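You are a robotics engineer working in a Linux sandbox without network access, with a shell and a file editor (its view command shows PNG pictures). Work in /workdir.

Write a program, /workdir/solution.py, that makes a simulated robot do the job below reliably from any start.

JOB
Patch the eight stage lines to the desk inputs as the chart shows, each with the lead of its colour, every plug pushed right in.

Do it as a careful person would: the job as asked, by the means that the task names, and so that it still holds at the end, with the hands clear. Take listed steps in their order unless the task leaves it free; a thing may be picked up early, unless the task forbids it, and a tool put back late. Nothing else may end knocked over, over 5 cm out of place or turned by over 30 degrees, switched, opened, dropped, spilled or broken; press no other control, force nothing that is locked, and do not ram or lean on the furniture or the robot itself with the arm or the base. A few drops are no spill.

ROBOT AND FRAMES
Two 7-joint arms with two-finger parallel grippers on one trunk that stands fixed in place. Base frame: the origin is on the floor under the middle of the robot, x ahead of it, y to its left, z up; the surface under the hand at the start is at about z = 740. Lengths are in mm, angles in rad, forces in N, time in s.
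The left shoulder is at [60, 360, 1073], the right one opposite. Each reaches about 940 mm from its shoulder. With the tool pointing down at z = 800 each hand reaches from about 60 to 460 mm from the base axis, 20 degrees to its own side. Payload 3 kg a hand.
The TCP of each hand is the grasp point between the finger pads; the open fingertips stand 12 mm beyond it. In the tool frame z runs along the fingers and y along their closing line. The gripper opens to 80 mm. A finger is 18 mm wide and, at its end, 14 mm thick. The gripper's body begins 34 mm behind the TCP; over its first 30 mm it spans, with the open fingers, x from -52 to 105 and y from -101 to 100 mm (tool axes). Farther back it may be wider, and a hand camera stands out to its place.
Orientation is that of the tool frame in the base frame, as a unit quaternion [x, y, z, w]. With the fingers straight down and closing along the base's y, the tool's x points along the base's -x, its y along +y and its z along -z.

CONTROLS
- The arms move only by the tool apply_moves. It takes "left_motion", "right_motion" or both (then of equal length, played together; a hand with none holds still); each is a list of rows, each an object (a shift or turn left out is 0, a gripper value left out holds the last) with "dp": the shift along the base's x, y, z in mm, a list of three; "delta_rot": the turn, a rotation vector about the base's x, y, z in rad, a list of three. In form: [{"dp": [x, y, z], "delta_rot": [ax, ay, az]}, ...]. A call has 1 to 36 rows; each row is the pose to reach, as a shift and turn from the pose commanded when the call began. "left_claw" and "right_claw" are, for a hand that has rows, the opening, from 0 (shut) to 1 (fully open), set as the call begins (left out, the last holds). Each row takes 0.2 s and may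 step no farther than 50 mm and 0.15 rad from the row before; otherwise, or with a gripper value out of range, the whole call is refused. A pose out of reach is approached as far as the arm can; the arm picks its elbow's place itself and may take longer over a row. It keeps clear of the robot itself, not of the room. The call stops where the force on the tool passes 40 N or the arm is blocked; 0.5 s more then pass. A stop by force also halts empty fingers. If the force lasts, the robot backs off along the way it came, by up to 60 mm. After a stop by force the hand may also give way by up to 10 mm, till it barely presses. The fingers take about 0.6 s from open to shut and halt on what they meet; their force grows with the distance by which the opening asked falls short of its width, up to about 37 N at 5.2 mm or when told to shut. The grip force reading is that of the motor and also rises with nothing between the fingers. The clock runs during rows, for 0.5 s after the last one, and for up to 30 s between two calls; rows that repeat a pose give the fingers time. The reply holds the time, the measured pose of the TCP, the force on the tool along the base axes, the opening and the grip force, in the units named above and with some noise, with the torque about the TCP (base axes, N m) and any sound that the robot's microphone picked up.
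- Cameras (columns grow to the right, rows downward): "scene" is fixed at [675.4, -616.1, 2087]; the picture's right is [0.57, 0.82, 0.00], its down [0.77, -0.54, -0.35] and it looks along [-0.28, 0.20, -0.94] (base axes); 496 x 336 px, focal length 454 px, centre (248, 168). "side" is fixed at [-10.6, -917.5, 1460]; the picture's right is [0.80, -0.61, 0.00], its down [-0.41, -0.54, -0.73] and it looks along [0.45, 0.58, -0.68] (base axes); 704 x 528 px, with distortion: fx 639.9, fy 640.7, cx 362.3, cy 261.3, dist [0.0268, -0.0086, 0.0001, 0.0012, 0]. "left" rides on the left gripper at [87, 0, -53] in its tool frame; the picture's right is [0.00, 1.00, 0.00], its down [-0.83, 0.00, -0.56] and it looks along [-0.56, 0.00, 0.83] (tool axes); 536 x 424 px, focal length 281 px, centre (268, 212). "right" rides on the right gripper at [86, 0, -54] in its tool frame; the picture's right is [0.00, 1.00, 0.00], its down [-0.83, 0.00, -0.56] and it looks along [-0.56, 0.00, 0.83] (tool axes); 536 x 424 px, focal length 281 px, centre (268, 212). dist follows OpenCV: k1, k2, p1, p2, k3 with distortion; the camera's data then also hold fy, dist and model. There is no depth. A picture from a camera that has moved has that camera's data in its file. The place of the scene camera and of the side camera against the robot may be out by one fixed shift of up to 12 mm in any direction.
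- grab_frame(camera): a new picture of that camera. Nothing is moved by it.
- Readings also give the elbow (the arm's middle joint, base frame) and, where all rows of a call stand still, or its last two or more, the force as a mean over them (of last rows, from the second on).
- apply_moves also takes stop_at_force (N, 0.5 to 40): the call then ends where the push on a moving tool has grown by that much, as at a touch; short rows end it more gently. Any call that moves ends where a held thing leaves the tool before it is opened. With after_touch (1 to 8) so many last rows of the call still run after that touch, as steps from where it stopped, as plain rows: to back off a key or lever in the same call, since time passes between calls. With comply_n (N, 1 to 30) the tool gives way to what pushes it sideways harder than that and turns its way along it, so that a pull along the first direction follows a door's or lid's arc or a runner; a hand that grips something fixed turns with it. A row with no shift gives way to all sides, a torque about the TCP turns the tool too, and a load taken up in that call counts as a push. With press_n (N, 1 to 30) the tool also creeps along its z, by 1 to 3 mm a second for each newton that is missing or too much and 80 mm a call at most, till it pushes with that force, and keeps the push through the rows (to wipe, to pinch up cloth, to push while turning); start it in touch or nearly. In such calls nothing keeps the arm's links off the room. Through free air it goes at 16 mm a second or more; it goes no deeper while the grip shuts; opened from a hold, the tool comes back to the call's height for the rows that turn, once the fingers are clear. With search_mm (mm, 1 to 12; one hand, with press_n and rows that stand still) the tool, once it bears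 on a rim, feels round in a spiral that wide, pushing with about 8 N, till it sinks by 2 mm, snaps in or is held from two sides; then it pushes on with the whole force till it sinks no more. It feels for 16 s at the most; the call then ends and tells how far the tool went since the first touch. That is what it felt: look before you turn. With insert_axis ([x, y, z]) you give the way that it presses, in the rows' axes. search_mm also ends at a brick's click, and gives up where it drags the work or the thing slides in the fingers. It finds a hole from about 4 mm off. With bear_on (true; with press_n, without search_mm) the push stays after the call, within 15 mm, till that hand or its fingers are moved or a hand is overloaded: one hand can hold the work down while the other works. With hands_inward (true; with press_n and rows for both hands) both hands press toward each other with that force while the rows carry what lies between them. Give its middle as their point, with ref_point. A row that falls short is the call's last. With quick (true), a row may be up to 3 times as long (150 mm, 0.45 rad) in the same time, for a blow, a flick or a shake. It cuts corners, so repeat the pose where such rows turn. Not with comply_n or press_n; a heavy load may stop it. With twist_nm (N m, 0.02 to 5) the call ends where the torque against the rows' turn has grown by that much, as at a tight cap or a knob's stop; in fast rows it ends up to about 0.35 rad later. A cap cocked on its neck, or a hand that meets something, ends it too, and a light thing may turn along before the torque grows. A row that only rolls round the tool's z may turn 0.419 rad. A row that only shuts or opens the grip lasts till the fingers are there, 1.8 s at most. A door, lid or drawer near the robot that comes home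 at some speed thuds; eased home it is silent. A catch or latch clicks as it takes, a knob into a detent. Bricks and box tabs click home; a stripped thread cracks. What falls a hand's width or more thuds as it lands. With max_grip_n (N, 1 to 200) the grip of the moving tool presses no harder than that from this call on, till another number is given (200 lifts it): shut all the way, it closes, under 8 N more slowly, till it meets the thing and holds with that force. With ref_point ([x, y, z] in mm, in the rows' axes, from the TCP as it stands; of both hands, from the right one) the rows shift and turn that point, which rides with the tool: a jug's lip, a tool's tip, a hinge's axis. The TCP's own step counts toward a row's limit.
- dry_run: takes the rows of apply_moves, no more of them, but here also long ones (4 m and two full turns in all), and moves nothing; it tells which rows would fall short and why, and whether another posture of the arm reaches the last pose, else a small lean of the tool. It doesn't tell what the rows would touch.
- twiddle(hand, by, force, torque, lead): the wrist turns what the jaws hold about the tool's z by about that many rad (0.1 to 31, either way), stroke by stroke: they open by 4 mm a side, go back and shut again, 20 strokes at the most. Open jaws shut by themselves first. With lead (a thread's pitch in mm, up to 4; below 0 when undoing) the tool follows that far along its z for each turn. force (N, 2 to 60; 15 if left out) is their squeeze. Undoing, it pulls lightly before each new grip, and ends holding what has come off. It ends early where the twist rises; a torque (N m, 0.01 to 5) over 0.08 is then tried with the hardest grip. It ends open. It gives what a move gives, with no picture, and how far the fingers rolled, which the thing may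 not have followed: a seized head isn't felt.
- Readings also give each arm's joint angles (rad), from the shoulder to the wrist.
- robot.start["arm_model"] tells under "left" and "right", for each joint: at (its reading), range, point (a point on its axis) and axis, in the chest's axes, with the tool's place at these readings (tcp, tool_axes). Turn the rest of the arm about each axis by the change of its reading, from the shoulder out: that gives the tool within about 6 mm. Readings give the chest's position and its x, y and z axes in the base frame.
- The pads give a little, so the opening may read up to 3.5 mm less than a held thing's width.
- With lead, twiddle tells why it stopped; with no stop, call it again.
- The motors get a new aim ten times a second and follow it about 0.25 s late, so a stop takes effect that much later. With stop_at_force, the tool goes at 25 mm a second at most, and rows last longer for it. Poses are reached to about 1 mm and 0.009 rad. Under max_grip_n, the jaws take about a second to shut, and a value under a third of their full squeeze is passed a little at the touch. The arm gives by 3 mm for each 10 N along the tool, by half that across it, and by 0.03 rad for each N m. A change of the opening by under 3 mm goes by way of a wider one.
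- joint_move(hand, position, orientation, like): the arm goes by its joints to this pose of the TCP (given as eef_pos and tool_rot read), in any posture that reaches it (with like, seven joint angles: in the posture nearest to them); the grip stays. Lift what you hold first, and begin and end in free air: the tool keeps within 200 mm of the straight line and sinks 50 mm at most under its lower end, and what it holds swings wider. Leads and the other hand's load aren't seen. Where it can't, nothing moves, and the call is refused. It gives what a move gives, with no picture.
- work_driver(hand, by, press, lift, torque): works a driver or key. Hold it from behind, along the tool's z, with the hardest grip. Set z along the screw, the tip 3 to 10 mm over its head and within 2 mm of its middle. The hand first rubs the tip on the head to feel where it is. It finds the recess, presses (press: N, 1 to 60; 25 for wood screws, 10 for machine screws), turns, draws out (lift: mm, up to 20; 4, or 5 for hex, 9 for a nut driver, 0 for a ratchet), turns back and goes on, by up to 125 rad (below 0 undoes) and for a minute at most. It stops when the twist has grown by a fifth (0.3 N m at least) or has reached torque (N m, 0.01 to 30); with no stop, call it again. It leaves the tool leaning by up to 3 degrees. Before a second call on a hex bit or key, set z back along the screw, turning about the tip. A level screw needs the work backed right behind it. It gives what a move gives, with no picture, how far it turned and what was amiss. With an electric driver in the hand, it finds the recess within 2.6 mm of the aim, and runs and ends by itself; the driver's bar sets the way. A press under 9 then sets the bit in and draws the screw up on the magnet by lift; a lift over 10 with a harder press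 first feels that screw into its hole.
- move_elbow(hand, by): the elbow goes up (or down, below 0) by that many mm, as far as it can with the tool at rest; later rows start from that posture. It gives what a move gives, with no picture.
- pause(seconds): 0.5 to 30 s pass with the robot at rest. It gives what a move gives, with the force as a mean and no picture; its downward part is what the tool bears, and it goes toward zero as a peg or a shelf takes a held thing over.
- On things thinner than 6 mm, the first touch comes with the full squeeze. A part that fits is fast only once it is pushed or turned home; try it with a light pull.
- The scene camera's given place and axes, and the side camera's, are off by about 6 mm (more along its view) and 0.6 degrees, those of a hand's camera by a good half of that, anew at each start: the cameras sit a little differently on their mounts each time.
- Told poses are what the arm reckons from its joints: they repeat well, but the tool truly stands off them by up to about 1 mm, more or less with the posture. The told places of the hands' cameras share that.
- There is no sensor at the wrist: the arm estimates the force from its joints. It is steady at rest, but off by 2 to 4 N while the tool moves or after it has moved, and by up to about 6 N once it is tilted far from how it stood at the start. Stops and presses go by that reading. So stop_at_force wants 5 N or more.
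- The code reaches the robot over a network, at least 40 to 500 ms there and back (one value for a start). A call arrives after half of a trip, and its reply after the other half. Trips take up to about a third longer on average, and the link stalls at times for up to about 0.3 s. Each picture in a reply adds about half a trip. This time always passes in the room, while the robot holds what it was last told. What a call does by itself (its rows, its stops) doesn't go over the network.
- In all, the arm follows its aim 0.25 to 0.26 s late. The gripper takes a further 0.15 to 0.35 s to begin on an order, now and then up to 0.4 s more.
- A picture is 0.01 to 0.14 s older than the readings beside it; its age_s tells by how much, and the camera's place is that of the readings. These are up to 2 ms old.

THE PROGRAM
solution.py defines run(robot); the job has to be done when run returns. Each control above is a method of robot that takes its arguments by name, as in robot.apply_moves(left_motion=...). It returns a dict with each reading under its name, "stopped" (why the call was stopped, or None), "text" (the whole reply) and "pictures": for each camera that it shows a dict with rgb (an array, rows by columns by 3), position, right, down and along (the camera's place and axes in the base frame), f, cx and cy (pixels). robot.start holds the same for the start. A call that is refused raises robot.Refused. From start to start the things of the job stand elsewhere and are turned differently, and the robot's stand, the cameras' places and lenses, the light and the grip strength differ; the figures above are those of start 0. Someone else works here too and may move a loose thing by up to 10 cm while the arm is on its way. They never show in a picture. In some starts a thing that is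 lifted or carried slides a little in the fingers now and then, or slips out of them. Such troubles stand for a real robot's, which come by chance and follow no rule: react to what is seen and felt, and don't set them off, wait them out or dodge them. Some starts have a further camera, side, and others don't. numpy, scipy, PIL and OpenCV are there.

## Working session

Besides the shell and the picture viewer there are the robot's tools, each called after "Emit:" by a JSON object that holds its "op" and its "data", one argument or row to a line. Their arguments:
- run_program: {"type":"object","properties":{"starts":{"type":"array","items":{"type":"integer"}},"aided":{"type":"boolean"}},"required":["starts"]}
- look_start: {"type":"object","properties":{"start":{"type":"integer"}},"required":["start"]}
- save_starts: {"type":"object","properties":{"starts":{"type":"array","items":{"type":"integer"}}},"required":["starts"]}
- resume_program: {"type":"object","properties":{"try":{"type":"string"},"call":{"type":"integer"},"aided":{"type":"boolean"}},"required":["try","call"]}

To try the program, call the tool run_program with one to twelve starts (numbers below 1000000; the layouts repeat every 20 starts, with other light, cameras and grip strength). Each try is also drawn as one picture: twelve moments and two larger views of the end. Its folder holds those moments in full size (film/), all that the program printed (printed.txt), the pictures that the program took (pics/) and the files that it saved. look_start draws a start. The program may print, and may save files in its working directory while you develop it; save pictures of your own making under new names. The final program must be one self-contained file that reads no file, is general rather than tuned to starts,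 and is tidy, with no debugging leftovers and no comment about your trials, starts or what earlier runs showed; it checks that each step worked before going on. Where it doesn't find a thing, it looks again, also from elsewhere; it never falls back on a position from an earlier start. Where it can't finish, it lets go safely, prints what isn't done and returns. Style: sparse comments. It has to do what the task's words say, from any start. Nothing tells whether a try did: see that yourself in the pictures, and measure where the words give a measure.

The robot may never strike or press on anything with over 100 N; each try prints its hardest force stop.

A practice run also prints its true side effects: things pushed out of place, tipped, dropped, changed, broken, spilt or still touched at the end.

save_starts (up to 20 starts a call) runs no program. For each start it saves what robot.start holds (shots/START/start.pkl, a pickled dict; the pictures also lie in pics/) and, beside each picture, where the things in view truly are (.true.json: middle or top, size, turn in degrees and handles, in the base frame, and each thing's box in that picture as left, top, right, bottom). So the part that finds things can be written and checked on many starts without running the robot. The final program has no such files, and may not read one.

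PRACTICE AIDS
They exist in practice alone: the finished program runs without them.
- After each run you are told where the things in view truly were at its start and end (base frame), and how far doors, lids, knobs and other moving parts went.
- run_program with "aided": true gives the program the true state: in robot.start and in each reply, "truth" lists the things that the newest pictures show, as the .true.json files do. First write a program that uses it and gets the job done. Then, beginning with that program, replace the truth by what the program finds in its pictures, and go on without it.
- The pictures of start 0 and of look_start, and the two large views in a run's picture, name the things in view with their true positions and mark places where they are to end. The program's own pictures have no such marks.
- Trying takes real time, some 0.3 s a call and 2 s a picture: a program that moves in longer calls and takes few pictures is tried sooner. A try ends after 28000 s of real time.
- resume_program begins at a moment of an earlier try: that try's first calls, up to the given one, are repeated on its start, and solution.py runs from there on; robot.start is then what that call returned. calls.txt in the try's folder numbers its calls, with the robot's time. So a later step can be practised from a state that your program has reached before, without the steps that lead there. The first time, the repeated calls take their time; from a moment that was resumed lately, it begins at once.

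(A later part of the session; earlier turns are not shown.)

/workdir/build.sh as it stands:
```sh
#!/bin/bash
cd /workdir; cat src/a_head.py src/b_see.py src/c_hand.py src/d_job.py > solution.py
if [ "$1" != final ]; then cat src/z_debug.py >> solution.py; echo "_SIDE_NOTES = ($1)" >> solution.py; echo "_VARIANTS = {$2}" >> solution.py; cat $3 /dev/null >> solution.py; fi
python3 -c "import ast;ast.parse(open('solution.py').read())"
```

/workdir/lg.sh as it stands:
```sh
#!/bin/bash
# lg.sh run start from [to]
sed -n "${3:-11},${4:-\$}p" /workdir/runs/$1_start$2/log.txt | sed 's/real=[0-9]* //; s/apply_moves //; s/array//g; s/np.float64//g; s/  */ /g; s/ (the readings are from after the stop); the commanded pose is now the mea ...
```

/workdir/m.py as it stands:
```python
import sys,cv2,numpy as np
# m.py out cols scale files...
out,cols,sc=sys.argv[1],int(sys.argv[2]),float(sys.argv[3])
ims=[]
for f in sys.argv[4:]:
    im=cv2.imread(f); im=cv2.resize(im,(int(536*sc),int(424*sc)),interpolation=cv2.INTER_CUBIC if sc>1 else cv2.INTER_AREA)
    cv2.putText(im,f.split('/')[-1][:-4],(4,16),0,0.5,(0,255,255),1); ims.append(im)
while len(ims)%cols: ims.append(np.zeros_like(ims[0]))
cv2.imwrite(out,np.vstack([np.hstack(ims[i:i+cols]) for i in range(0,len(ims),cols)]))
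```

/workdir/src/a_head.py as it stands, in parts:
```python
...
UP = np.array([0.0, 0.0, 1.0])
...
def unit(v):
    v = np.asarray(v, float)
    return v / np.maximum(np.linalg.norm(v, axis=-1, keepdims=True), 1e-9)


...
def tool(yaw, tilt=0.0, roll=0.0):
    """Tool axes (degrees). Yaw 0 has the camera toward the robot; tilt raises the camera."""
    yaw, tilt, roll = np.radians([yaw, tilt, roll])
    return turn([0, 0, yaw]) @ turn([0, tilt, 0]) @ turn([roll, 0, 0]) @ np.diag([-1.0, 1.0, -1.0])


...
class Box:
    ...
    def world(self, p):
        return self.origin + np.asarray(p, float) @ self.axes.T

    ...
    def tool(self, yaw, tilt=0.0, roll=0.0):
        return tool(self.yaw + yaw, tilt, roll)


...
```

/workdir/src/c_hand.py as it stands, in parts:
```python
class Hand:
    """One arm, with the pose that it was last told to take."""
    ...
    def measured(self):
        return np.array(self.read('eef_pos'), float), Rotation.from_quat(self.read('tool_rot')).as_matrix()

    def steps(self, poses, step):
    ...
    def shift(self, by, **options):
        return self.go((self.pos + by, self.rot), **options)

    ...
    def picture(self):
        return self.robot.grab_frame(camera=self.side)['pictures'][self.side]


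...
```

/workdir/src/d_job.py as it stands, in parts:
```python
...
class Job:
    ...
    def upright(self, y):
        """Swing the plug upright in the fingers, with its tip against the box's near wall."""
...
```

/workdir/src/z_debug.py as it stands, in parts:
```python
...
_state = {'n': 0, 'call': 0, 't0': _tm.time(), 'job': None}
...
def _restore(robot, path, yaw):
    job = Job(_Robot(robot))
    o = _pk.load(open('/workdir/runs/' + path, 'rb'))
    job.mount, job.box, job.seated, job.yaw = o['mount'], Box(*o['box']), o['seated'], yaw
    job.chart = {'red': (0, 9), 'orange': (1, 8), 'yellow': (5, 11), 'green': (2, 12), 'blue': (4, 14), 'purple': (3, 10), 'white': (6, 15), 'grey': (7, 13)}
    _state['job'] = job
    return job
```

View /workdir/tmp/o.png

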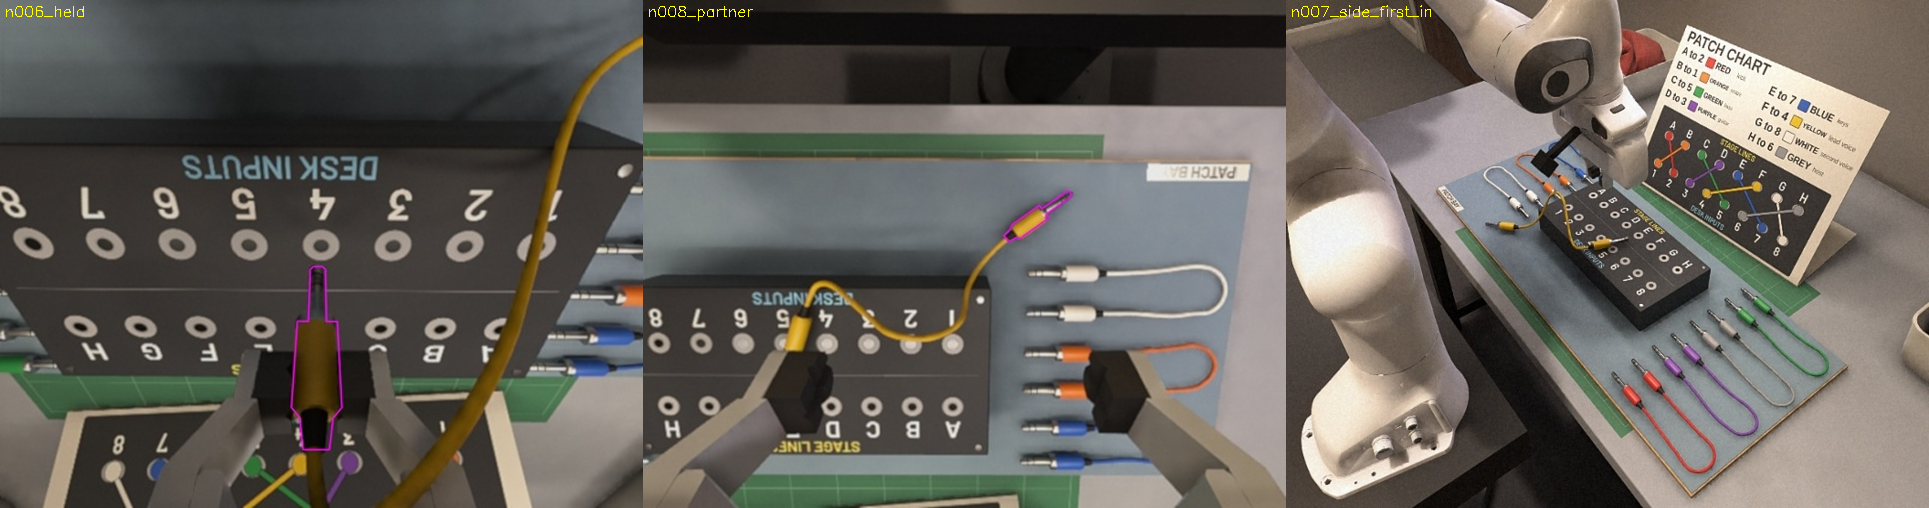

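```bash
cd /workdir && grep -n "heard" runs/0{08,09,10,11}_*/log.txt | grep -v "heard: snap$" | cut -c1-260; python3 m.py tmp/o.png 4 0.9 runs/011_start16/n0{06_pick,07_held,26_partner,27_pick,28_TROUBLE,29_partner,30_pick,31_held,33_partner,34_pick,35_TROUBLE,37_pick}.jpg;  ./lg.sh 011 16 150 210 | cut -c1-200
```

```text
runs/009_start0/log.txt:32:    #36 apply_moves t=71.3 real=119 rows=3 p=[-27.6  17.6  28.4] F=[0.4, 1.2, 0.6] w=12.8 q=[-0.2, 0.1, 0.3, 2.8, -0.1, 0.2, 0.3] the right tool went since the first touch: [1.4, -0.5, -28.2] heard: snap stopped in row 3 (right hand)
runs/009_start3/log.txt:32:    #36 apply_moves t=76.0 real=154 rows=3 p=[-28.6  17.6  27.4] F=[-2.2, 0.5, 2.0] w=13.0 q=[2.0, 0.9, -1.3, 2.5, 1.3, 0.8, 0.5] the right tool went since the first touch: [5.1, -4.2, -31.2] heard: snap stopped in row 3 (right hand)
runs/009_start3/log.txt:53:    #55 apply_moves t=121.2 real=285 rows=3 p=[ 28.6 -48.   26.1] F=[-2.1, 0.4, 2.9] w=13.2 q=[1.7, 0.8, -1.2, 2.5, 1.2, 0.8, -2.0] the right tool went since the first touch: [-0.6, 6.3, -30.3] heard: snap stopped in row 3 (right han
runs/011_start0/log.txt:50:    #51 apply_moves t=96.1 real=166 rows=3 p=[-28.5  17.6 128.4] F=[-1.7, 0.3, -0.6] w=19.7 q=[-0.2, -0.3, 0.4, 2.8, 0.2, 0.5, 0.0] heard: pop
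runs/011_start16/log.txt:66:    #68 apply_moves t=123.4 real=243 rows=8 p=[-28.1  17.3  74.2] F=[-0.4, -0.3, -0.9] w=13.1 q=[-0.1, 0.0, 0.1, 2.7, -0.0, 0.5, -1.5] heard: pop
runs/011_start16/log.txt:161:    #152 apply_moves t=287.6 real=589 rows=22 p=[-128.1  -78.8   25.5] F=[-0.7, -0.4, 7.5] w=13.1 q=[0.0, 0.3, -0.2, 2.4, -0.1, 1.1, -0.2] heard: pop
runs/011_start16/log.txt:278:    #261 apply_moves t=490.7 real=978 rows=16 p=[-126.1  245.3  320. ] F=[-0.3, -0.8, -0.2] w=13.1 q=[0.7, -0.5, -0.1, 2.4, -0.1, 1.2, 0.2] heard: thud
 #142 t=264.0 rows=3 p=[ -39.6 -100.1 240.9] F=[0.8, -0.2, 0.2] w=19.8 q=[1.8, 0.6, -2.1, 2.5, 0.6, 1.1, -0.7]
 #143 joint_move t=268.2 rows=0 p=[ -39.8 -100.4 240.3] F=[-1.3, 0.3, 1.5] w=19.8 q=[-0.1, -0.3, -0.1, 2.5, -0.0, 1.0, -0.2]
 #144 t=269.7 rows=4 p=[-90.5 -8.9 169.8] F=[-0.2, 0.3, 0.9] w=80.0 q=[-0.0, -0.2, 0.0, 2.5, -0.0, 1.2, -0.0]
n026_partner [('white', ([-179., -28., -27.]), 'hd', 119, 'sl', 23, 0.7)]
 #146 t=275.5 rows=18 p=[-176. -31.5 89.8] F=[-0.1, -0.8, 0.3] w=41.9 q=[0.3, -0.4, -0.5, 3.0, -0.3, 0.7, -2.0]
n027_pick [('white', ([-181., -28., -41.]), 'hd', 117, 'sl', 16, 0.66)]
 #148 dry every row is in reach
grip 1.8 [-177.5 -32.6 -31.6] [132.6 0. 7. 15. 46. ] 0
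 #149 t=278.2 rows=3 p=[-175.6 -30.1 -12.2] F=[-1.4, 0.3, 0.8] w=45.8 q=[0.3, 0.1, -0.5, 3.0, -0.4, 0.1, -2.1]
 #150 t=279.7 rows=1 p=[-177.3 -31.6 -32. ] F=[-0.4, 0.2, -0.5] w=45.8 q=[0.3, 0.2, -0.4, 3.0, -0.3, 0.0, -2.2]
 #151 t=282.4 rows=1 p=[-177.3 -31.5 -31.9] F=[-0.5, 0.3, -0.4] w=13.1 q=[0.3, 0.2, -0.4, 3.0, -0.3, 0.0, -2.2]
 #152 t=287.6 rows=22 p=[-128.1 -78.8 25.5] F=[-0.7, -0.4, 7.5] w=13.1 q=[0.0, 0.3, -0.2, 2.4, -0.1, 1.1, -0.2] heard: pop
 #153 t=290.1 rows=9 p=[-85.4 -79.7 43.2] F=[-16.5, -4.5, -3.0] w=13.1 q=[-0.0, 0.0, -0.2, 2.8, 0.1, 0.2, -0.3]
 #154 t=291.6 rows=4 p=[-84.9 -78.6 45.7] F=[-0.8, -1.3, 0.2] w=12.8 q=[-0.0, 0.0, -0.2, 2.8, 0.1, 0.2, -0.3]
 #156 t=294.5 rows=16 p=[-30.9 -80.4 128.2] F=[-2.6, 0.5, -2.5] w=12.5 q=[0.1, -0.1, -0.3, 2.6, -0.0, 0.7, -1.0] stopped in row 10 (right hand): the force on the tool passed its limit at 40 N
n028_TROUBLE [] the arm did not get there
 #158 t=298.3 rows=14 p=[-125.7 -20.1 30.7] F=[-1.3, 0.5, 0.0] w=12.8 q=[0.1, -0.0, -0.2, 3.0, -0.0, 0.2, -1.1]
 #159 t=300.2 rows=4 p=[-125.9 -19.8 30.8] F=[-1.3, -0.6, -0.3] w=25.6 q=[0.1, -0.0, -0.2, 3.0, -0.0, 0.2, -1.1]
 #160 t=301.5 rows=3 p=[-126.5 -20.3 130.5] F=[-0.6, -0.2, -0.8] w=25.6 q=[0.1, -0.4, -0.2, 2.9, -0.1, 0.6, -1.0]
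 #161 t=304.0 rows=9 p=[-90.5 -8.5 170.7] F=[0.1, -0.5, 1.0] w=80.0 q=[-0.1, -0.2, 0.0, 2.5, -0.0, 1.3, -0.0]
n029_partner [('white', ([-124., -43., -26.]), 'hd', 133, 'sl', 23, 0.67), ('white', ([-127., -178., -40.]), 'hd', 161, 'sl', 9, 0.6), ('white', ([ -86., -155., -41.]), 'hd', -31, 'sl', 5, 0.56), ('wh
 #163 t=309.6 rows=21 p=[-120.3 -47. 91.7] F=[-1.4, 0.2, 1.5] w=41.9 q=[0.3, -0.3, -0.5, 2.9, -0.3, 0.5, -2.3]
n030_pick [('white', ([-127., -38., 2.]), 'hd', 133, 'sl', 24, 0.57)]
 #165 dry every row is in reach
grip 0.3 [-123.4 -42.2 8.7] [132.9 5. 0. 0. 42. ] 2
 #166 t=312.7 rows=2 p=[-125.3 -40.8 29.6] F=[0.3, 0.5, 1.0] w=41.9 q=[0.2, -0.0, -0.5, 3.0, -0.4, 0.1, -2.1]
 #167 t=314.2 rows=1 p=[-123.7 -42. 12.6] F=[3.1, -1.4, 6.7] w=41.9 q=[0.2, 0.1, -0.4, 3.0, -0.3, 0.0, -2.2]
 #168 t=317.2 rows=1 p=[-123.6 -41.6 12.2] F=[1.7, 0.1, 5.6] w=13.1 q=[0.2, 0.1, -0.4, 3.0, -0.3, 0.0, -2.2]
 #169 t=322.1 rows=21 p=[-125.7 -78.8 29.1] F=[1.7, -1.0, 15.3] w=13.1 q=[-0.1, 0.3, -0.1, 2.5, -0.1, 1.1, -0.1]
 #170 t=324.6 rows=9 p=[-83. -79.2 45.4] F=[-9.8, -0.4, 0.1] w=13.1 q=[-0.1, 0.0, -0.1, 2.8, 0.0, 0.2, -0.3]
 #171 t=326.1 rows=4 p=[-85. -78.9 46.3] F=[-0.6, 0.1, 0.2] w=12.8 q=[-0.1, 0.0, -0.1, 2.8, 0.0, 0.2, -0.3]
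 #173 t=330.4 rows=16 p=[ 27.9 -85.2 77.9] F=[-1.1, 0.4, 1.1] w=12.8 q=[-0.0, 0.2, -0.2, 2.4, 0.1, 0.5, -1.8]
n031_held [('white', '', 'hd', 0, 'sl', -85, -0.01)] [ 3. -0.6 40. ] -4.8
n032_TROUBLE [] the plug does not stand right in the fingers
 #176 t=333.4 rows=7 p=[-126.7 -25.3 30.8] F=[-0.5, 0.0, 0.6] w=12.8 q=[-0.0, -0.0, -0.1, 3.0, -0.0, 0.2, -1.1]
 #177 t=335.1 rows=4 p=[-126. -24.9 30.3] F=[-0.8, 0.4, -0.9] w=25.9 q=[-0.0, -0.0, -0.1, 3.0, -0.0, 0.2, -1.1]
 #178 t=336.4 rows=3 p=[-125.7 -25.3 130.1] F=[-0.6, 0.3, 0.1] w=25.9 q=[-0.0, -0.4, -0.1, 2.9, -0.1, 0.6, -1.1]
 #179 t=339.1 rows=9 p=[-90.7 -9.1 170.5] F=[-0.2, -0.9, 0.9] w=80.0 q=[-0.2, -0.2, 0.1, 2.5, -0.0, 1.2, -0.0]
n033_partner [('white', ([-118., -35., -40.]), 'hd', 104, 'sl', 7, 0.67), ('white', ([-124., -19., -9.]), 'hd', -88, 'sl', 44, 0.58)]
 #181 t=344.1 rows=18 p=[-118. -42.9 78.8] F=[-1.8, 0.6, 1.3] w=41.9 q=[0.1, -0.2, -0.3, 2.9, -0.2, 0.4, -1.8]
n034_pick [('white', ([-118., -35., -43.]), 'hd', 102, 'sl', 1, 0.44)]
 #183 dry every row is in reach
grip 8.7 [-117.7 -43.6 -31.8] [102.4 -12. -7. 0. 21. ] 0
 #184 t=347.5 rows=3 p=[-119.9 -55.5 14.8] F=[-2.5, -2.9, 3.8] w=21.4 q=[0.5, 0.1, -0.6, 2.8, 0.9, 0.3, -2.8] stopped in row 3 (right hand): the force on the tool passed its limit at 97 N
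n035_TROUBLE [] the arm did not get there
 #186 t=350.2 rows=4 p=[-118.8 -55.2 14.9] F=[-2.7, 0.6, 4.0] w=26.2 q=[0.5, 0.1, -0.6, 2.8, 0.9, 0.3, -2.8]
 #187 t=351.7 rows=3 p=[-121. -54.8 129.6] F=[-2.0, 0.3, 1.0] w=26.2 q=[0.1, -0.4, -0.4, 2.9, 0.2, 0.6, -2.2]
 #188 t=355.6 rows=16 p=[-90.9 -8.5 169.6] F=[-1.8, -0.8, 0.9] w=80.0 q=[-0.3, -0.2, 0.3, 2.5, 0.0, 1.2, -0.1]
n036_partner [('white', ([-119., -35., -40.]), 'hd', 103, 'sl', 11, 0.67), ('white', ([-125., -19., -25.]), 'hd', -61, 'sl', 23, 0.53)]
 #190 t=360.5 rows=18 p=[-118.6 -41.8 77.9] F=[-0.5, -0.4, 1.3] w=41.9 q=[0.0, -0.2, -0.2, 2.9, -0.1, 0.4, -1.9]
n037_pick [('white', ([-123., -30., 1.]), 'hd', 99, 'sl', 23, 0.56), ('white', ([-118., -35., -44.]), 'hd', 103, 'sl', 1, 0.44)]
 #192 dry every row is in reach
grip 0.7 [-122.6 -35.7 7.7] [99.4 0. -7. 0. 42. ] 0
 #193 t=363.9 rows=2 p=[-125.7 -35. 27.7] F=[-1.0, 0.8, -0.1] w=41.9 q=[0.4, 0.0, -0.3, 3.0, 0.7, 0.0, -2.4]
 #194 t=365.5 rows=1 p=[-123.6 -35.2 15. ] F=[0.6, 0.4, 15.1] w=41.3 q=[0.4, 0.1, -0.3, 2.9, 1.0, 0.0, -2.6] stopped in row 1 (right hand): the force on the tool changed by as much as was asked; the c
n038_TROUBLE [] the hand met something above the plug
 #196 t=367.9 rows=4 p=[-122.1 -38.2 10.9] F=[-6.5, 8.7, 17.3] w=37.4 q=[0.6, 0.1, -0.7, 2.9, 0.3, 0.2, -2.0] stopped in row 1 (right hand): the force on the tool passed its limit at 88 N
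 #197 t=369.6 rows=3 p=[-122.8 -39.2 130.7] F=[-0.1, 0.4, -0.3] w=39.0 q=[0.4, -0.5, -0.6, 2.9, -0.5, 0.7, -1.5]
 #198 t=371.3 rows=5 p=[ -28. -119.7 61.8] F=[-0.9, -0.5, 0.9] w=25.9 q=[0.6, 0.2, -0.8, 2.6, 0.3, 0.4, -2.1]
 #199 t=373.3 rows=1 p=[ -28.1 -119.4 28.9] F=[-1.4, 0.3, 0.8] w=25.9 q=[0.5, 0.3, -0.7, 2.6, 0.5, 0.4, -2.3]
 #200 t=374.6 rows=1 p=[ -28.2 -119.4 29. ] F=[-1.4, 1.2, 0.4] w=0.0 q=[0.5, 0.3, -0.7, 2.6, 0.5, 0.4, -2.3]
```

View /workdir/tmp/o.png

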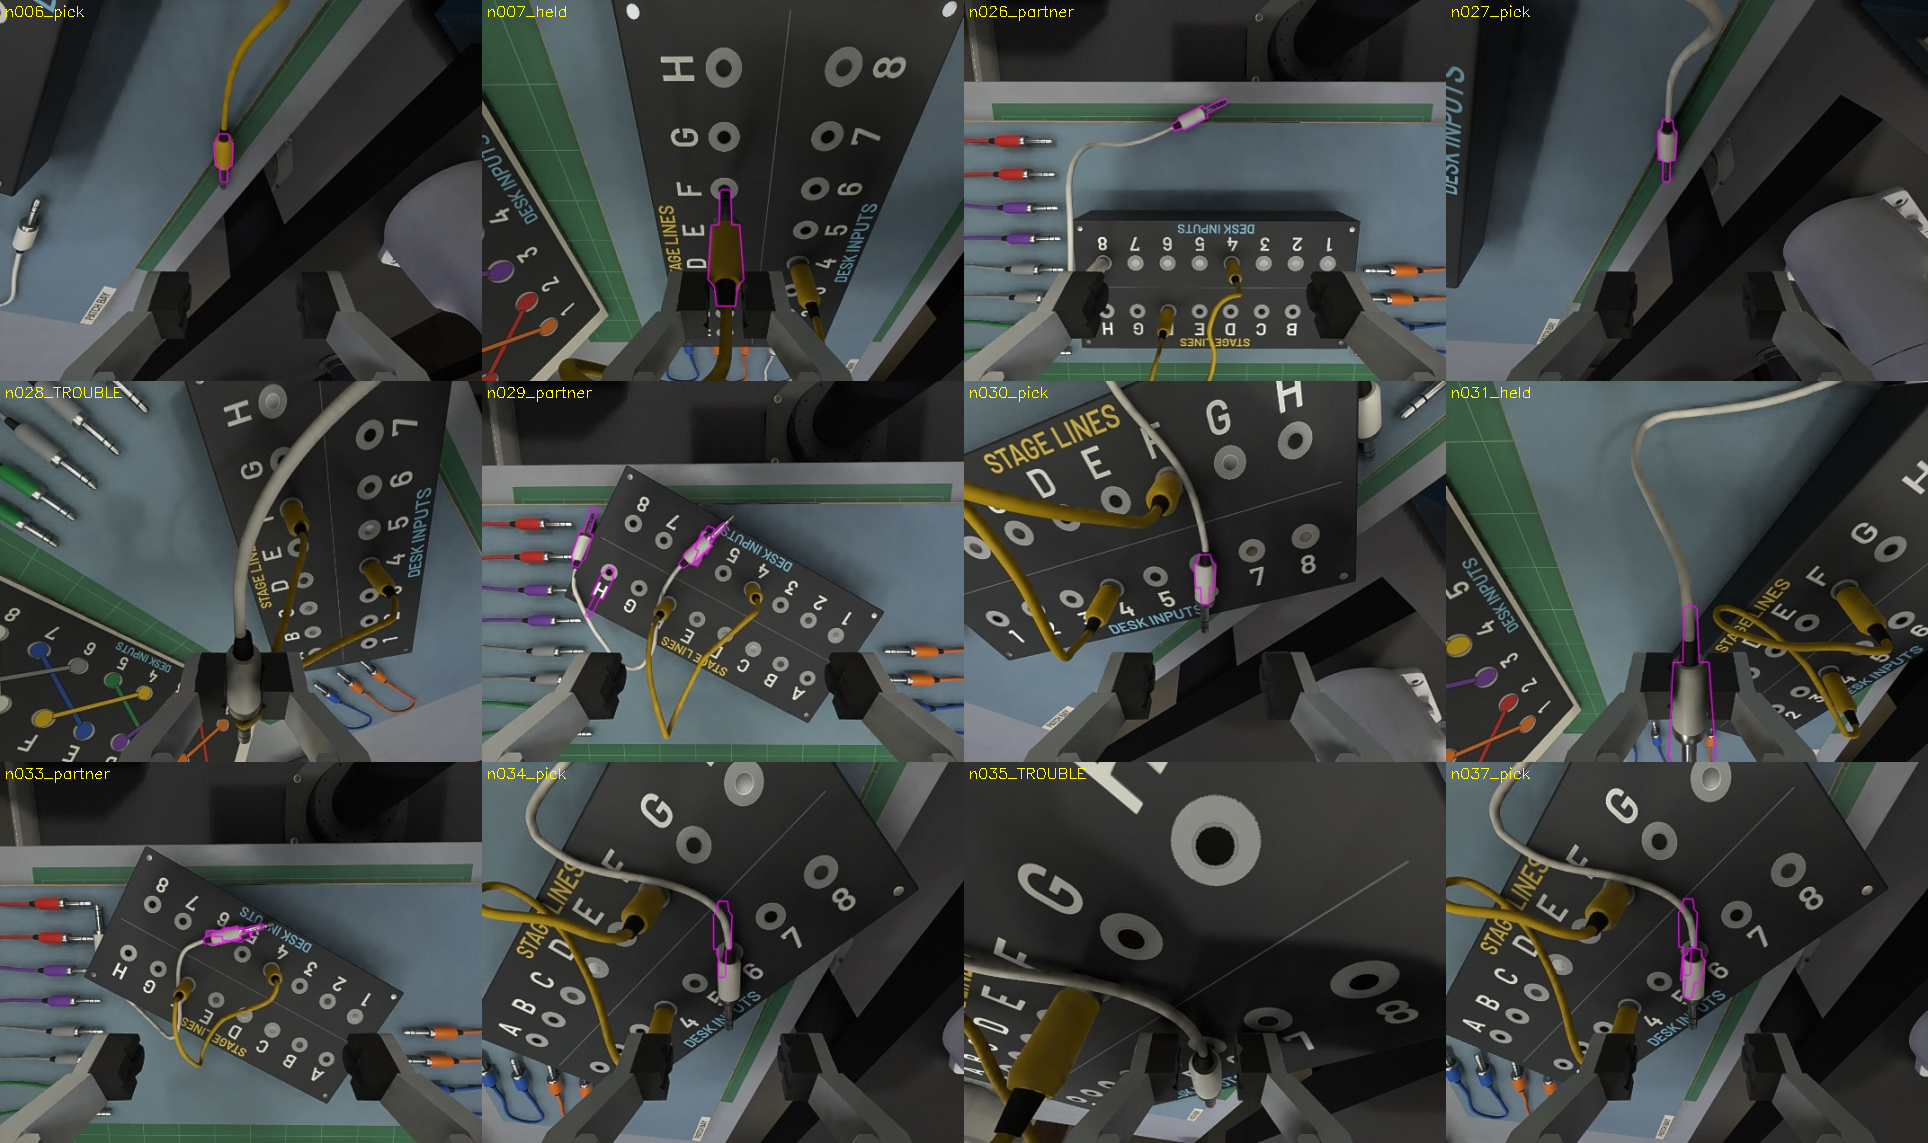

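```bash
cd /workdir && cat tmp/x1.py; sed -n 145,160p runs/011_start16/calls.txt | cut -c1-200; cat > tmp/obs.py <<'E'


def _observer(job, place=(-140, 330, 110), look=(-90, -60, 20)):
    left = Hand(job.robot._r, 'left') if 'left' in job.robot.start['pictures'] else Hand(job.robot._r, 'left')
    d = unit(np.array(look, float) - place)
    yaw = np.degrees(np.arctan2(d[1], d[0]))
    tilt = np.degrees(np.arcsin(-d[2])) - 56
    rot = job.box.tool(yaw, tilt)
    pos = job.box.world(place) - rot @ [87, 0, -53]
    left.go((pos + 150 * UP, rot), (pos, rot), opening=80)
    print('observer', left.reply['text'][-300:], left.measured()[0] - pos, file=_log)
    job.left = left


def _snap(job, tag=''):
    _state['n'] += 1
    a = job.left.picture()['rgb'][::-1, ::-1]
    b = job.hand.picture()['rgb']
    cv2.imwrite(f"o{_state['n']:03d}{tag}.jpg", np.hstack([a, b])[:, :, ::-1])
    print('snap', _state['n'], tag, file=_log)


def _stepwise(job, every):
    go = job.hand.go
    def slow(*poses, step=48.0, hold=0, **kw):
        if not poses:
            return go(hold=hold, **kw)
        todo = job.hand.steps(poses, step)
        for i in range(0, len(todo), every):
            ok = go(*todo[i:i + every], step=50, **kw)
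            _snap(job)
            if not ok:
                return False
        return True
    job.hand.go = slow
E
cat tmp/obs.py > tmp/x2.py; cat >> tmp/x2.py <<'E'


def run(robot):
    if _START == 16:
        job = _restore(robot, '011_start16/n027_pick.pkl', 132.6)
        _observer(job)
        _snap(job)
        _stepwise(job, 3)
        job.upright(-79)
    else:
        job = _restore(robot, '011_start0/n006_held.pkl', 0)
        _observer(job, (-160, 300, 90), (-28, 17, 50))
        _snap(job)
        for k in range(7):
            job.hand.shift(12 * UP)
            _snap(job)
E
./build.sh "" "" tmp/x2.py
```

```text
def run(robot):
    job=_restore(robot,'009_start0/n009_pick.pkl',129.2)
    def shot(n): job.note(n,job.look(),[])
    shot('gripped')
    y,angle=57,64.7
    poses = job.pivot_poses(y, angle)
    x0, y0, z0 = job.here()
    before = job.box.local(poses[0][0]) + [-8, 0, 40]
    way=job.route(([x0, y0 + (y - y0) * 0.25, 55], job.yaw), (before, 0, angle * 0.4))
    job.move(*way[:3]); shot('w1')
    job.move(*way[3:5]); shot('w2')
    job.move(*way[5:],poses[0]); shot('wall')
    job.move(*poses[1:5],step=12); shot('half')
    job.move(*poses[5:],step=12,hold=1); shot('pivoted')
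    job.hand.go(opening=0,max_grip_n=200); shot('full')
    off = job.here() - [6, 0, 0]
    job.move((job.box.world(off), job.hand.rot), *job.route((np.r_[off[:2], CLEAR_Z], 0))); shot('up')
    job.move(*job.route((JACKS[5]+[0,0,CLEAR_Z],90))); shot('hover')
145 269.9 s grab_frame
146 275.5 s apply_moves
147 275.7 s grab_frame
148 276.9 s dry_run
149 278.2 s apply_moves
150 279.7 s apply_moves
151 282.4 s apply_moves
152 287.6 s apply_moves
153 290.1 s apply_moves
154 291.6 s apply_moves
155 291.8 s grab_frame
156 294.5 s apply_moves
157 294.7 s grab_frame
158 298.3 s apply_moves
159 300.2 s apply_moves
160 301.5 s apply_moves
```

Emit:
{"op": "resume_program", "data": {
  "try": "011_start16",
  "call": 151
}}

```text
start 16: the program ran to its end; ended at 312 s after 41 calls; force stops 0; side effects: patch white lead a is still touched; picture: runs/012_start16/film.png
truly, at the start (base frame, mm): red patch lead middle [373.0, -685.0, 752.0]; red plug middle [355.0, -588.0, 756.0], turned 0.0 degrees; red plug middle [393.0, -588.0, 756.0], turned -180.0 degrees; orange patch lead middle [530.0, -50.0, 752.0]; orange plug middle [512.0, -146.0, 756.0], turned -179.0 degrees; orange plug middle [550.0, -146.0, 756.0], turned -1.0 degrees; green patch lead middle [608.0, -685.0, 752.0]; green plug middle [589.0, -588.0, 756.0], turned -2.0 degrees; green plug middle [627.0, -588.0, 756.0], turned -1.0 degrees; purple patch lead middle [452.0, -685.0, 752.0]; purple plug middle [433.0, -588.0, 756.0], turned 180.0 degrees; purple plug middle [471.0, -588.0, 756.0], turned 0.0 degrees; blue patch lead middle [609.0, -50.0, 752.0]; blue plug middle [590.0, -146.0, 756.0], turned 0.0 degrees; blue plug middle [628.0, -146.0, 756.0], turned 180.0 degrees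; yellow patch lead middle [374.0, -49.0, 752.0]
truly, at the end (base frame, mm): red patch lead middle [373.0, -685.0, 752.0]; red plug middle [355.0, -588.0, 756.0], turned 0.0 degrees; red plug middle [393.0, -588.0, 756.0], turned -180.0 degrees; orange patch lead middle [530.0, -50.0, 752.0]; orange plug middle [512.0, -146.0, 756.0], turned -180.0 degrees; orange plug middle [550.0, -146.0, 756.0], turned -179.0 degrees; green patch lead middle [608.0, -685.0, 752.0]; green plug middle [589.0, -588.0, 756.0], turned -1.0 degrees; green plug middle [627.0, -588.0, 756.0], turned -1.0 degrees; purple patch lead middle [452.0, -685.0, 752.0]; purple plug middle [433.0, -588.0, 756.0], turned -180.0 degrees; purple plug middle [471.0, -588.0, 756.0], turned 0.0 degrees; blue patch lead middle [609.0, -50.0, 752.0]; blue plug middle [590.0, -146.0, 756.0], turned -2.0 degrees; blue plug middle [628.0, -146.0, 756.0], turned -180.0 degrees; yellow patch lead middle [451.0, -410.0, 835.0]
```

Emit:
{"op": "resume_program", "data": {
  "try": "011_start0",
  "call": 50
}}

```text
start 0: the program ran to its end; ended at 116 s after 26 calls; force stops 1, the hardest at 40 N; side effects: none; picture: runs/013_start0/film.png
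truly, at the start (base frame, mm): red patch lead middle [325.0, -631.0, 752.0]; red plug middle [306.0, -534.0, 756.0], turned 0.0 degrees; red plug middle [344.0, -534.0, 756.0], turned -180.0 degrees; orange patch lead middle [481.0, 4.0, 752.0]; orange plug middle [462.0, -92.0, 756.0], turned -179.0 degrees; orange plug middle [500.0, -92.0, 756.0], turned -1.0 degrees; green patch lead middle [560.0, -631.0, 752.0]; green plug middle [540.0, -534.0, 756.0], turned -2.0 degrees; green plug middle [578.0, -534.0, 756.0], turned -1.0 degrees; purple patch lead middle [404.0, -631.0, 752.0]; purple plug middle [384.0, -534.0, 756.0], turned -180.0 degrees; purple plug middle [422.0, -534.0, 756.0], turned 0.0 degrees; blue patch lead middle [559.0, 4.0, 752.0]; blue plug middle [540.0, -92.0, 756.0], turned 0.0 degrees; blue plug middle [578.0, -92.0, 756.0], turned -180.0 degrees; yellow patch lead middle [325.0, 5.0, 752.0]
truly, at the end (base frame, mm): red patch lead middle [325.0, -631.0, 752.0]; red plug middle [306.0, -534.0, 756.0], turned 0.0 degrees; red plug middle [344.0, -534.0, 756.0], turned -180.0 degrees; orange patch lead middle [481.0, 4.0, 752.0]; orange plug middle [462.0, -92.0, 756.0], turned -179.0 degrees; orange plug middle [500.0, -92.0, 756.0], turned -1.0 degrees; green patch lead middle [560.0, -631.0, 752.0]; green plug middle [540.0, -534.0, 756.0], turned -2.0 degrees; green plug middle [578.0, -534.0, 756.0], turned -1.0 degrees; purple patch lead middle [404.0, -631.0, 752.0]; purple plug middle [384.0, -534.0, 756.0], turned -180.0 degrees; purple plug middle [422.0, -534.0, 756.0], turned 0.0 degrees; blue patch lead middle [559.0, 4.0, 752.0]; blue plug middle [540.0, -92.0, 756.0], turned 0.0 degrees; blue plug middle [578.0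, -92.0, 756.0], turned -180.0 degrees; yellow patch lead middle [405.0, -221.0, 826.0]
```

```bash
cd /workdir; cat runs/012_start16/log.txt | cut -c1-220; cat runs/013_start0/log.txt | cut -c1-260; python3 m.py tmp/o.png 2 0.85 runs/012_start16/o0{01,02,03,04,05,06,07,08}*.jpg; python3 m.py tmp/o2.png 2 0.85 runs/013_start0/o0*.jpg
```

```text
observer ght_grasp_force: 12.4
right_joint angles: [0.269, 0.209, -0.414, 2.988, -0.3, 0.044, -2.155]
right_elbow: [202.9, -355.0, 1365.9]
left joints allow a turn about the tool's z of: [1.571, -4.014]
chest position: [0.1, -0.0, 1073.1]
chest axes: [[1.0, 0.0, 0.0], [0.0, 1.0, -0.0001], [0.0, 0.0001, 1.0]] [0.7 0.4 0.3]
snap 1 
    #3 apply_moves t=290.3 real=606 rows=3 p=[-177.8  -44.3   55.7] F=[-0.2, 1.1, 0.8] w=13.1 q=[0.3, -0.3, -0.6, 3.0, -0.3, 0.6, -2.3]
snap 2 
    #5 apply_moves t=292.4 real=615 rows=3 p=[-169.5  -49.2   56. ] F=[4.1, 1.3, -4.4] w=13.1 q=[0.2, -0.2, -0.5, 3.0, -0.4, 0.6, -1.9]
snap 3 
    #7 apply_moves t=294.3 real=624 rows=3 p=[-162.8  -55.3   55.3] F=[5.6, 2.7, -9.7] w=13.1 q=[0.1, -0.2, -0.4, 3.0, -0.5, 0.6, -1.3]
snap 4 
    #9 apply_moves t=296.2 real=634 rows=3 p=[-156.8  -60.8   57.3] F=[1.2, 3.7, -7.2] w=13.1 q=[0.0, -0.2, -0.2, 2.9, -0.7, 0.6, -0.7]
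snap 5 
    #11 apply_moves t=298.2 real=641 rows=3 p=[-149.9  -66.5   56.9] F=[5.4, 3.8, -16.7] w=13.1 q=[0.1, -0.1, -0.2, 2.8, -0.5, 0.7, -0.5]
snap 6 
    #13 apply_moves t=300.1 real=647 rows=3 p=[-143.5  -73.6   59.5] F=[4.1, 0.3, -13.6] w=13.1 q=[0.0, 0.0, -0.2, 2.7, -0.3, 0.9, -0.3]
snap 7 
    #15 apply_moves t=302.1 real=653 rows=3 p=[-136.5  -79.7   65.2] F=[0.0, 0.0, 1.1] w=13.1 q=[0.0, 0.1, -0.2, 2.5, -0.1, 1.1, -0.1] heard: pop
snap 8 
    #17 apply_moves t=303.6 real=659 rows=1 p=[-128.7  -79.8   25.8] F=[-2.5, -1.3, 9.0] w=13.1 q=[0.0, 0.3, -0.2, 2.5, -0.1, 1.1, -0.1]
snap 9 
    #19 apply_moves t=305.8 real=666 rows=3 p=[-107.4  -79.1   35.5] F=[-1.0, 0.8, 1.3] w=13.1 q=[0.0, 0.2, -0.2, 2.6, -0.1, 0.9, -0.1]
snap 10 
    #21 apply_moves t=307.7 real=671 rows=3 p=[-95.9 -79.7  41.8] F=[-12.9, -1.7, -4.3] w=13.1 q=[-0.0, 0.0, -0.2, 2.7, -0.1, 0.5, -0.2]
snap 11 
    #23 apply_moves t=309.4 real=677 rows=2 p=[-85.3 -80.1  43.6] F=[-16.6, -5.3, -1.0] w=13.1 q=[-0.0, 0.0, -0.2, 2.8, 0.1, 0.2, -0.3]
snap 12 
    #25 apply_moves t=311.5 real=684 rows=1 p=[-86.  -79.4  46.4] F=[-0.7, -0.2, 1.1] w=12.8 q=[-0.0, 0.0, -0.2, 2.8, 0.1, 0.2, -0.3]
snap 13 
observer nt angles: [-0.182, 0.091, 0.307, 2.815, -0.204, 0.185, 0.319]
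right_elbow: [169.9, -355.1, 1379.9]
left joints allow a turn about the tool's z of: [0.698, -4.712]
chest position: [-0.2, 0.0, 1073.2]
chest axes: [[1.0, 0.0, 0.0], [0.0, 1.0, 0.0], [0.0, 0.0, 1.0]]
stops so far: 1, the hardest at 40 N [-1.  -0.6 -0.2]
snap 1 
    #3 apply_moves t=104.1 real=137 rows=1 p=[-28.1  17.   40.4] F=[0.3, 0.3, -1.0] w=19.7 q=[-0.2, 0.0, 0.3, 2.8, -0.1, 0.2, 0.3]
snap 2 
    #5 apply_moves t=105.9 real=143 rows=1 p=[-28.1  17.4  52.4] F=[-0.2, 0.9, -2.7] w=19.7 q=[-0.2, -0.0, 0.4, 2.8, -0.0, 0.3, 0.2]
snap 3 
    #7 apply_moves t=107.7 real=150 rows=1 p=[-27.7  16.9  63.2] F=[-0.4, -0.1, -3.4] w=19.7 q=[-0.2, -0.0, 0.4, 2.8, 0.0, 0.3, 0.2]
snap 4 
    #9 apply_moves t=109.5 real=157 rows=1 p=[-27.2  17.4  75.7] F=[0.7, 0.0, -3.1] w=19.7 q=[-0.2, -0.1, 0.4, 2.8, 0.1, 0.3, 0.1]
snap 5 
    #11 apply_moves t=111.4 real=163 rows=1 p=[-26.9  16.8  88.5] F=[-1.1, -1.2, -0.1] w=19.7 q=[-0.2, -0.1, 0.4, 2.8, 0.1, 0.4, 0.1]
snap 6 
    #13 apply_moves t=113.2 real=167 rows=1 p=[-27.3  17.1 100.4] F=[-1.3, -0.1, 0.8] w=19.7 q=[-0.2, -0.2, 0.4, 2.8, 0.2, 0.4, 0.1]
snap 7 
    #15 apply_moves t=115.0 real=170 rows=1 p=[-27.7  17.4 112.9] F=[-1.0, 0.6, 0.7] w=19.7 q=[-0.2, -0.2, 0.4, 2.8, 0.2, 0.5, 0.1]
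snap 8 
```

View /workdir/tmp/o.png

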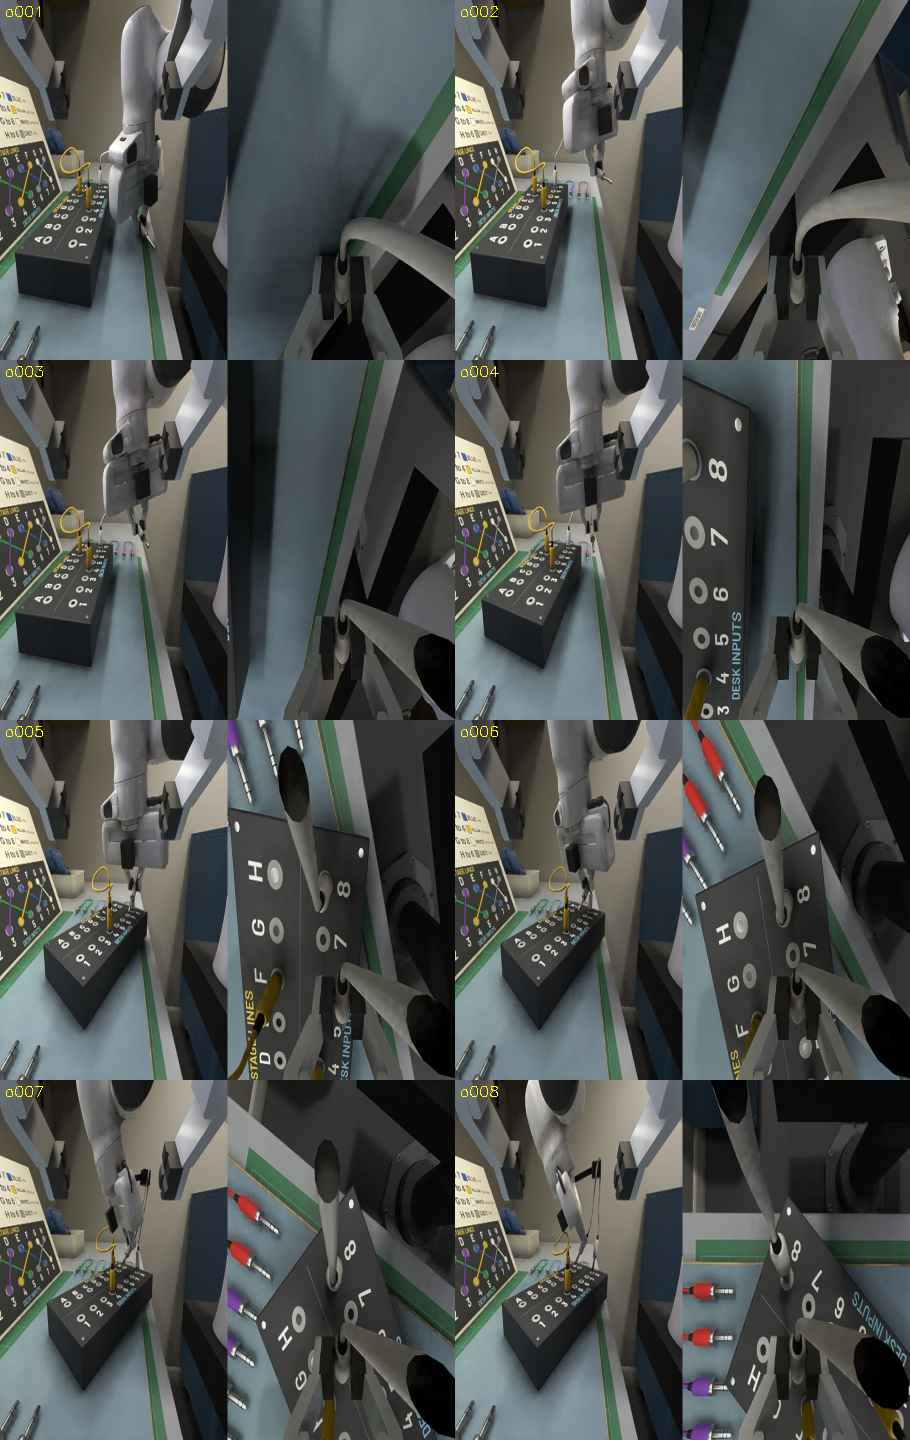

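View /workdir/tmp/o2.png

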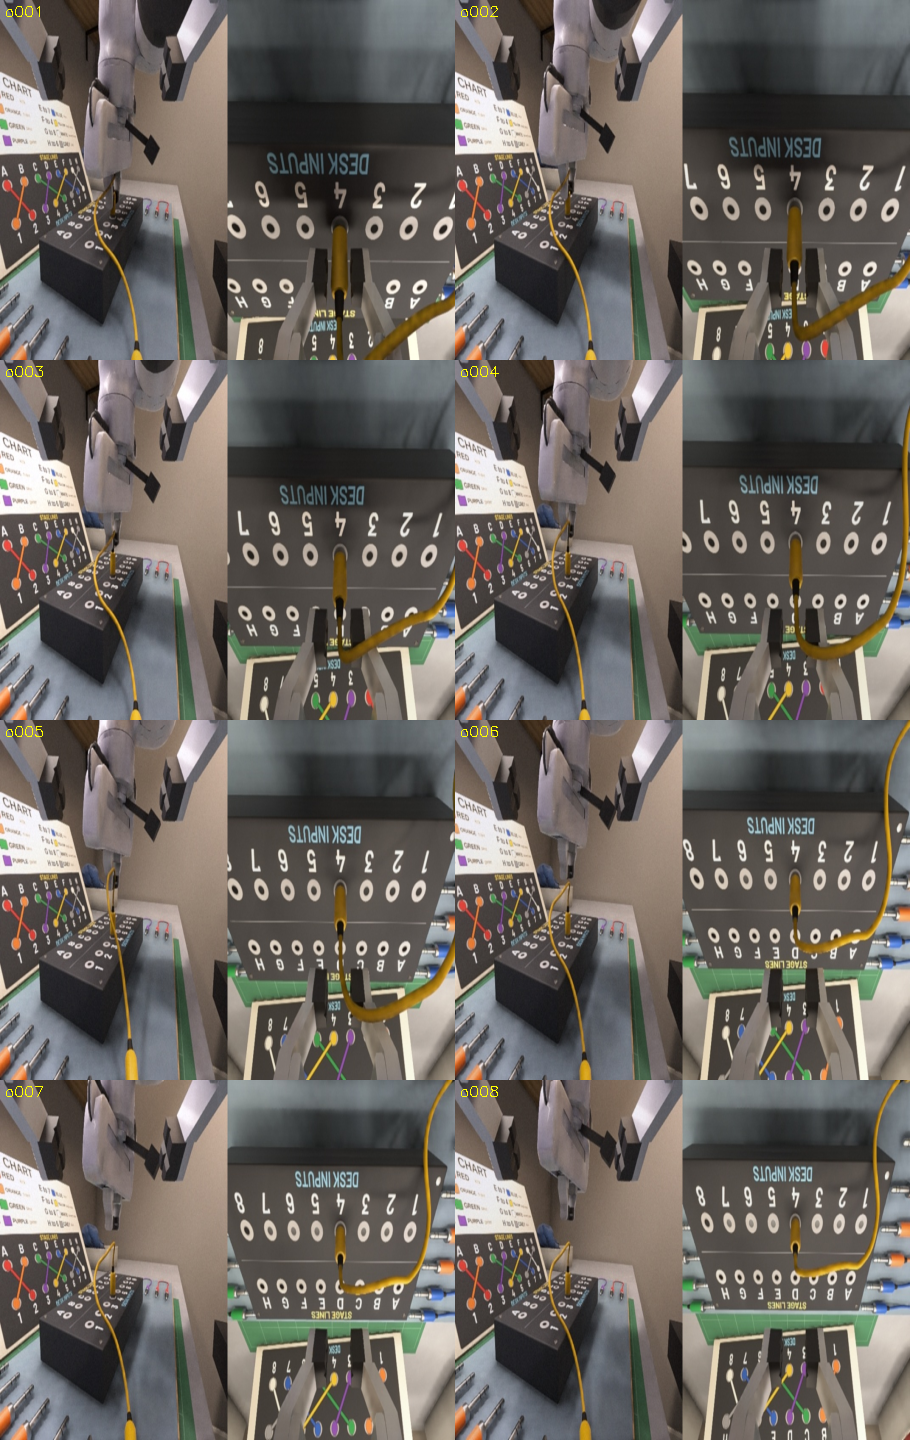

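```bash
cd /workdir && python3 m.py tmp/o.png 4 0.85 runs/011_start3/n0{05,13,23,31}_partner.jpg runs/011_start13/n0{05,13,21,29}_partner.jpg runs/011_start0/n0{16,31,39}_partner.jpg runs/011_start16/n005_partner.jpg; python3 m.py tmp/o2.png 4 0.85 runs/011_start3/n0{46,47,48,49}_end.jpg runs/011_start13/n0{44,45,46,47}_end.jpg; ls shots | head -30; python3 - <<'E'
import json,glob
for s in range(20):
    f=glob.glob(f'shots/{s}/pics/*scene.true.json')
    if not f: continue
    t=json.load(open(f[0]))
    t=t if isinstance(t,list) else t.get('things',t)
    p=[x for x in t if 'red plug' in str(x.get('name',''))]
    m=[x.get('middle') for x in p]
    print(s,[round(min(a[0] for a in m)+156),round(m[0][1]+235)] if m else t[:1], 'side' if glob.glob(f'shots/{s}/pics/*side.png') else '',end='; ')
E
```

```text
0
1
10
11
12
13
14
15
16
17
18
19
2
3
4
5
6
7
8
9Traceback (most recent call last):
  File "<stdin>", line 9, in <module>
  File "<stdin>", line 9, in <genexpr>
TypeError: 'NoneType' object is not subscriptable
```

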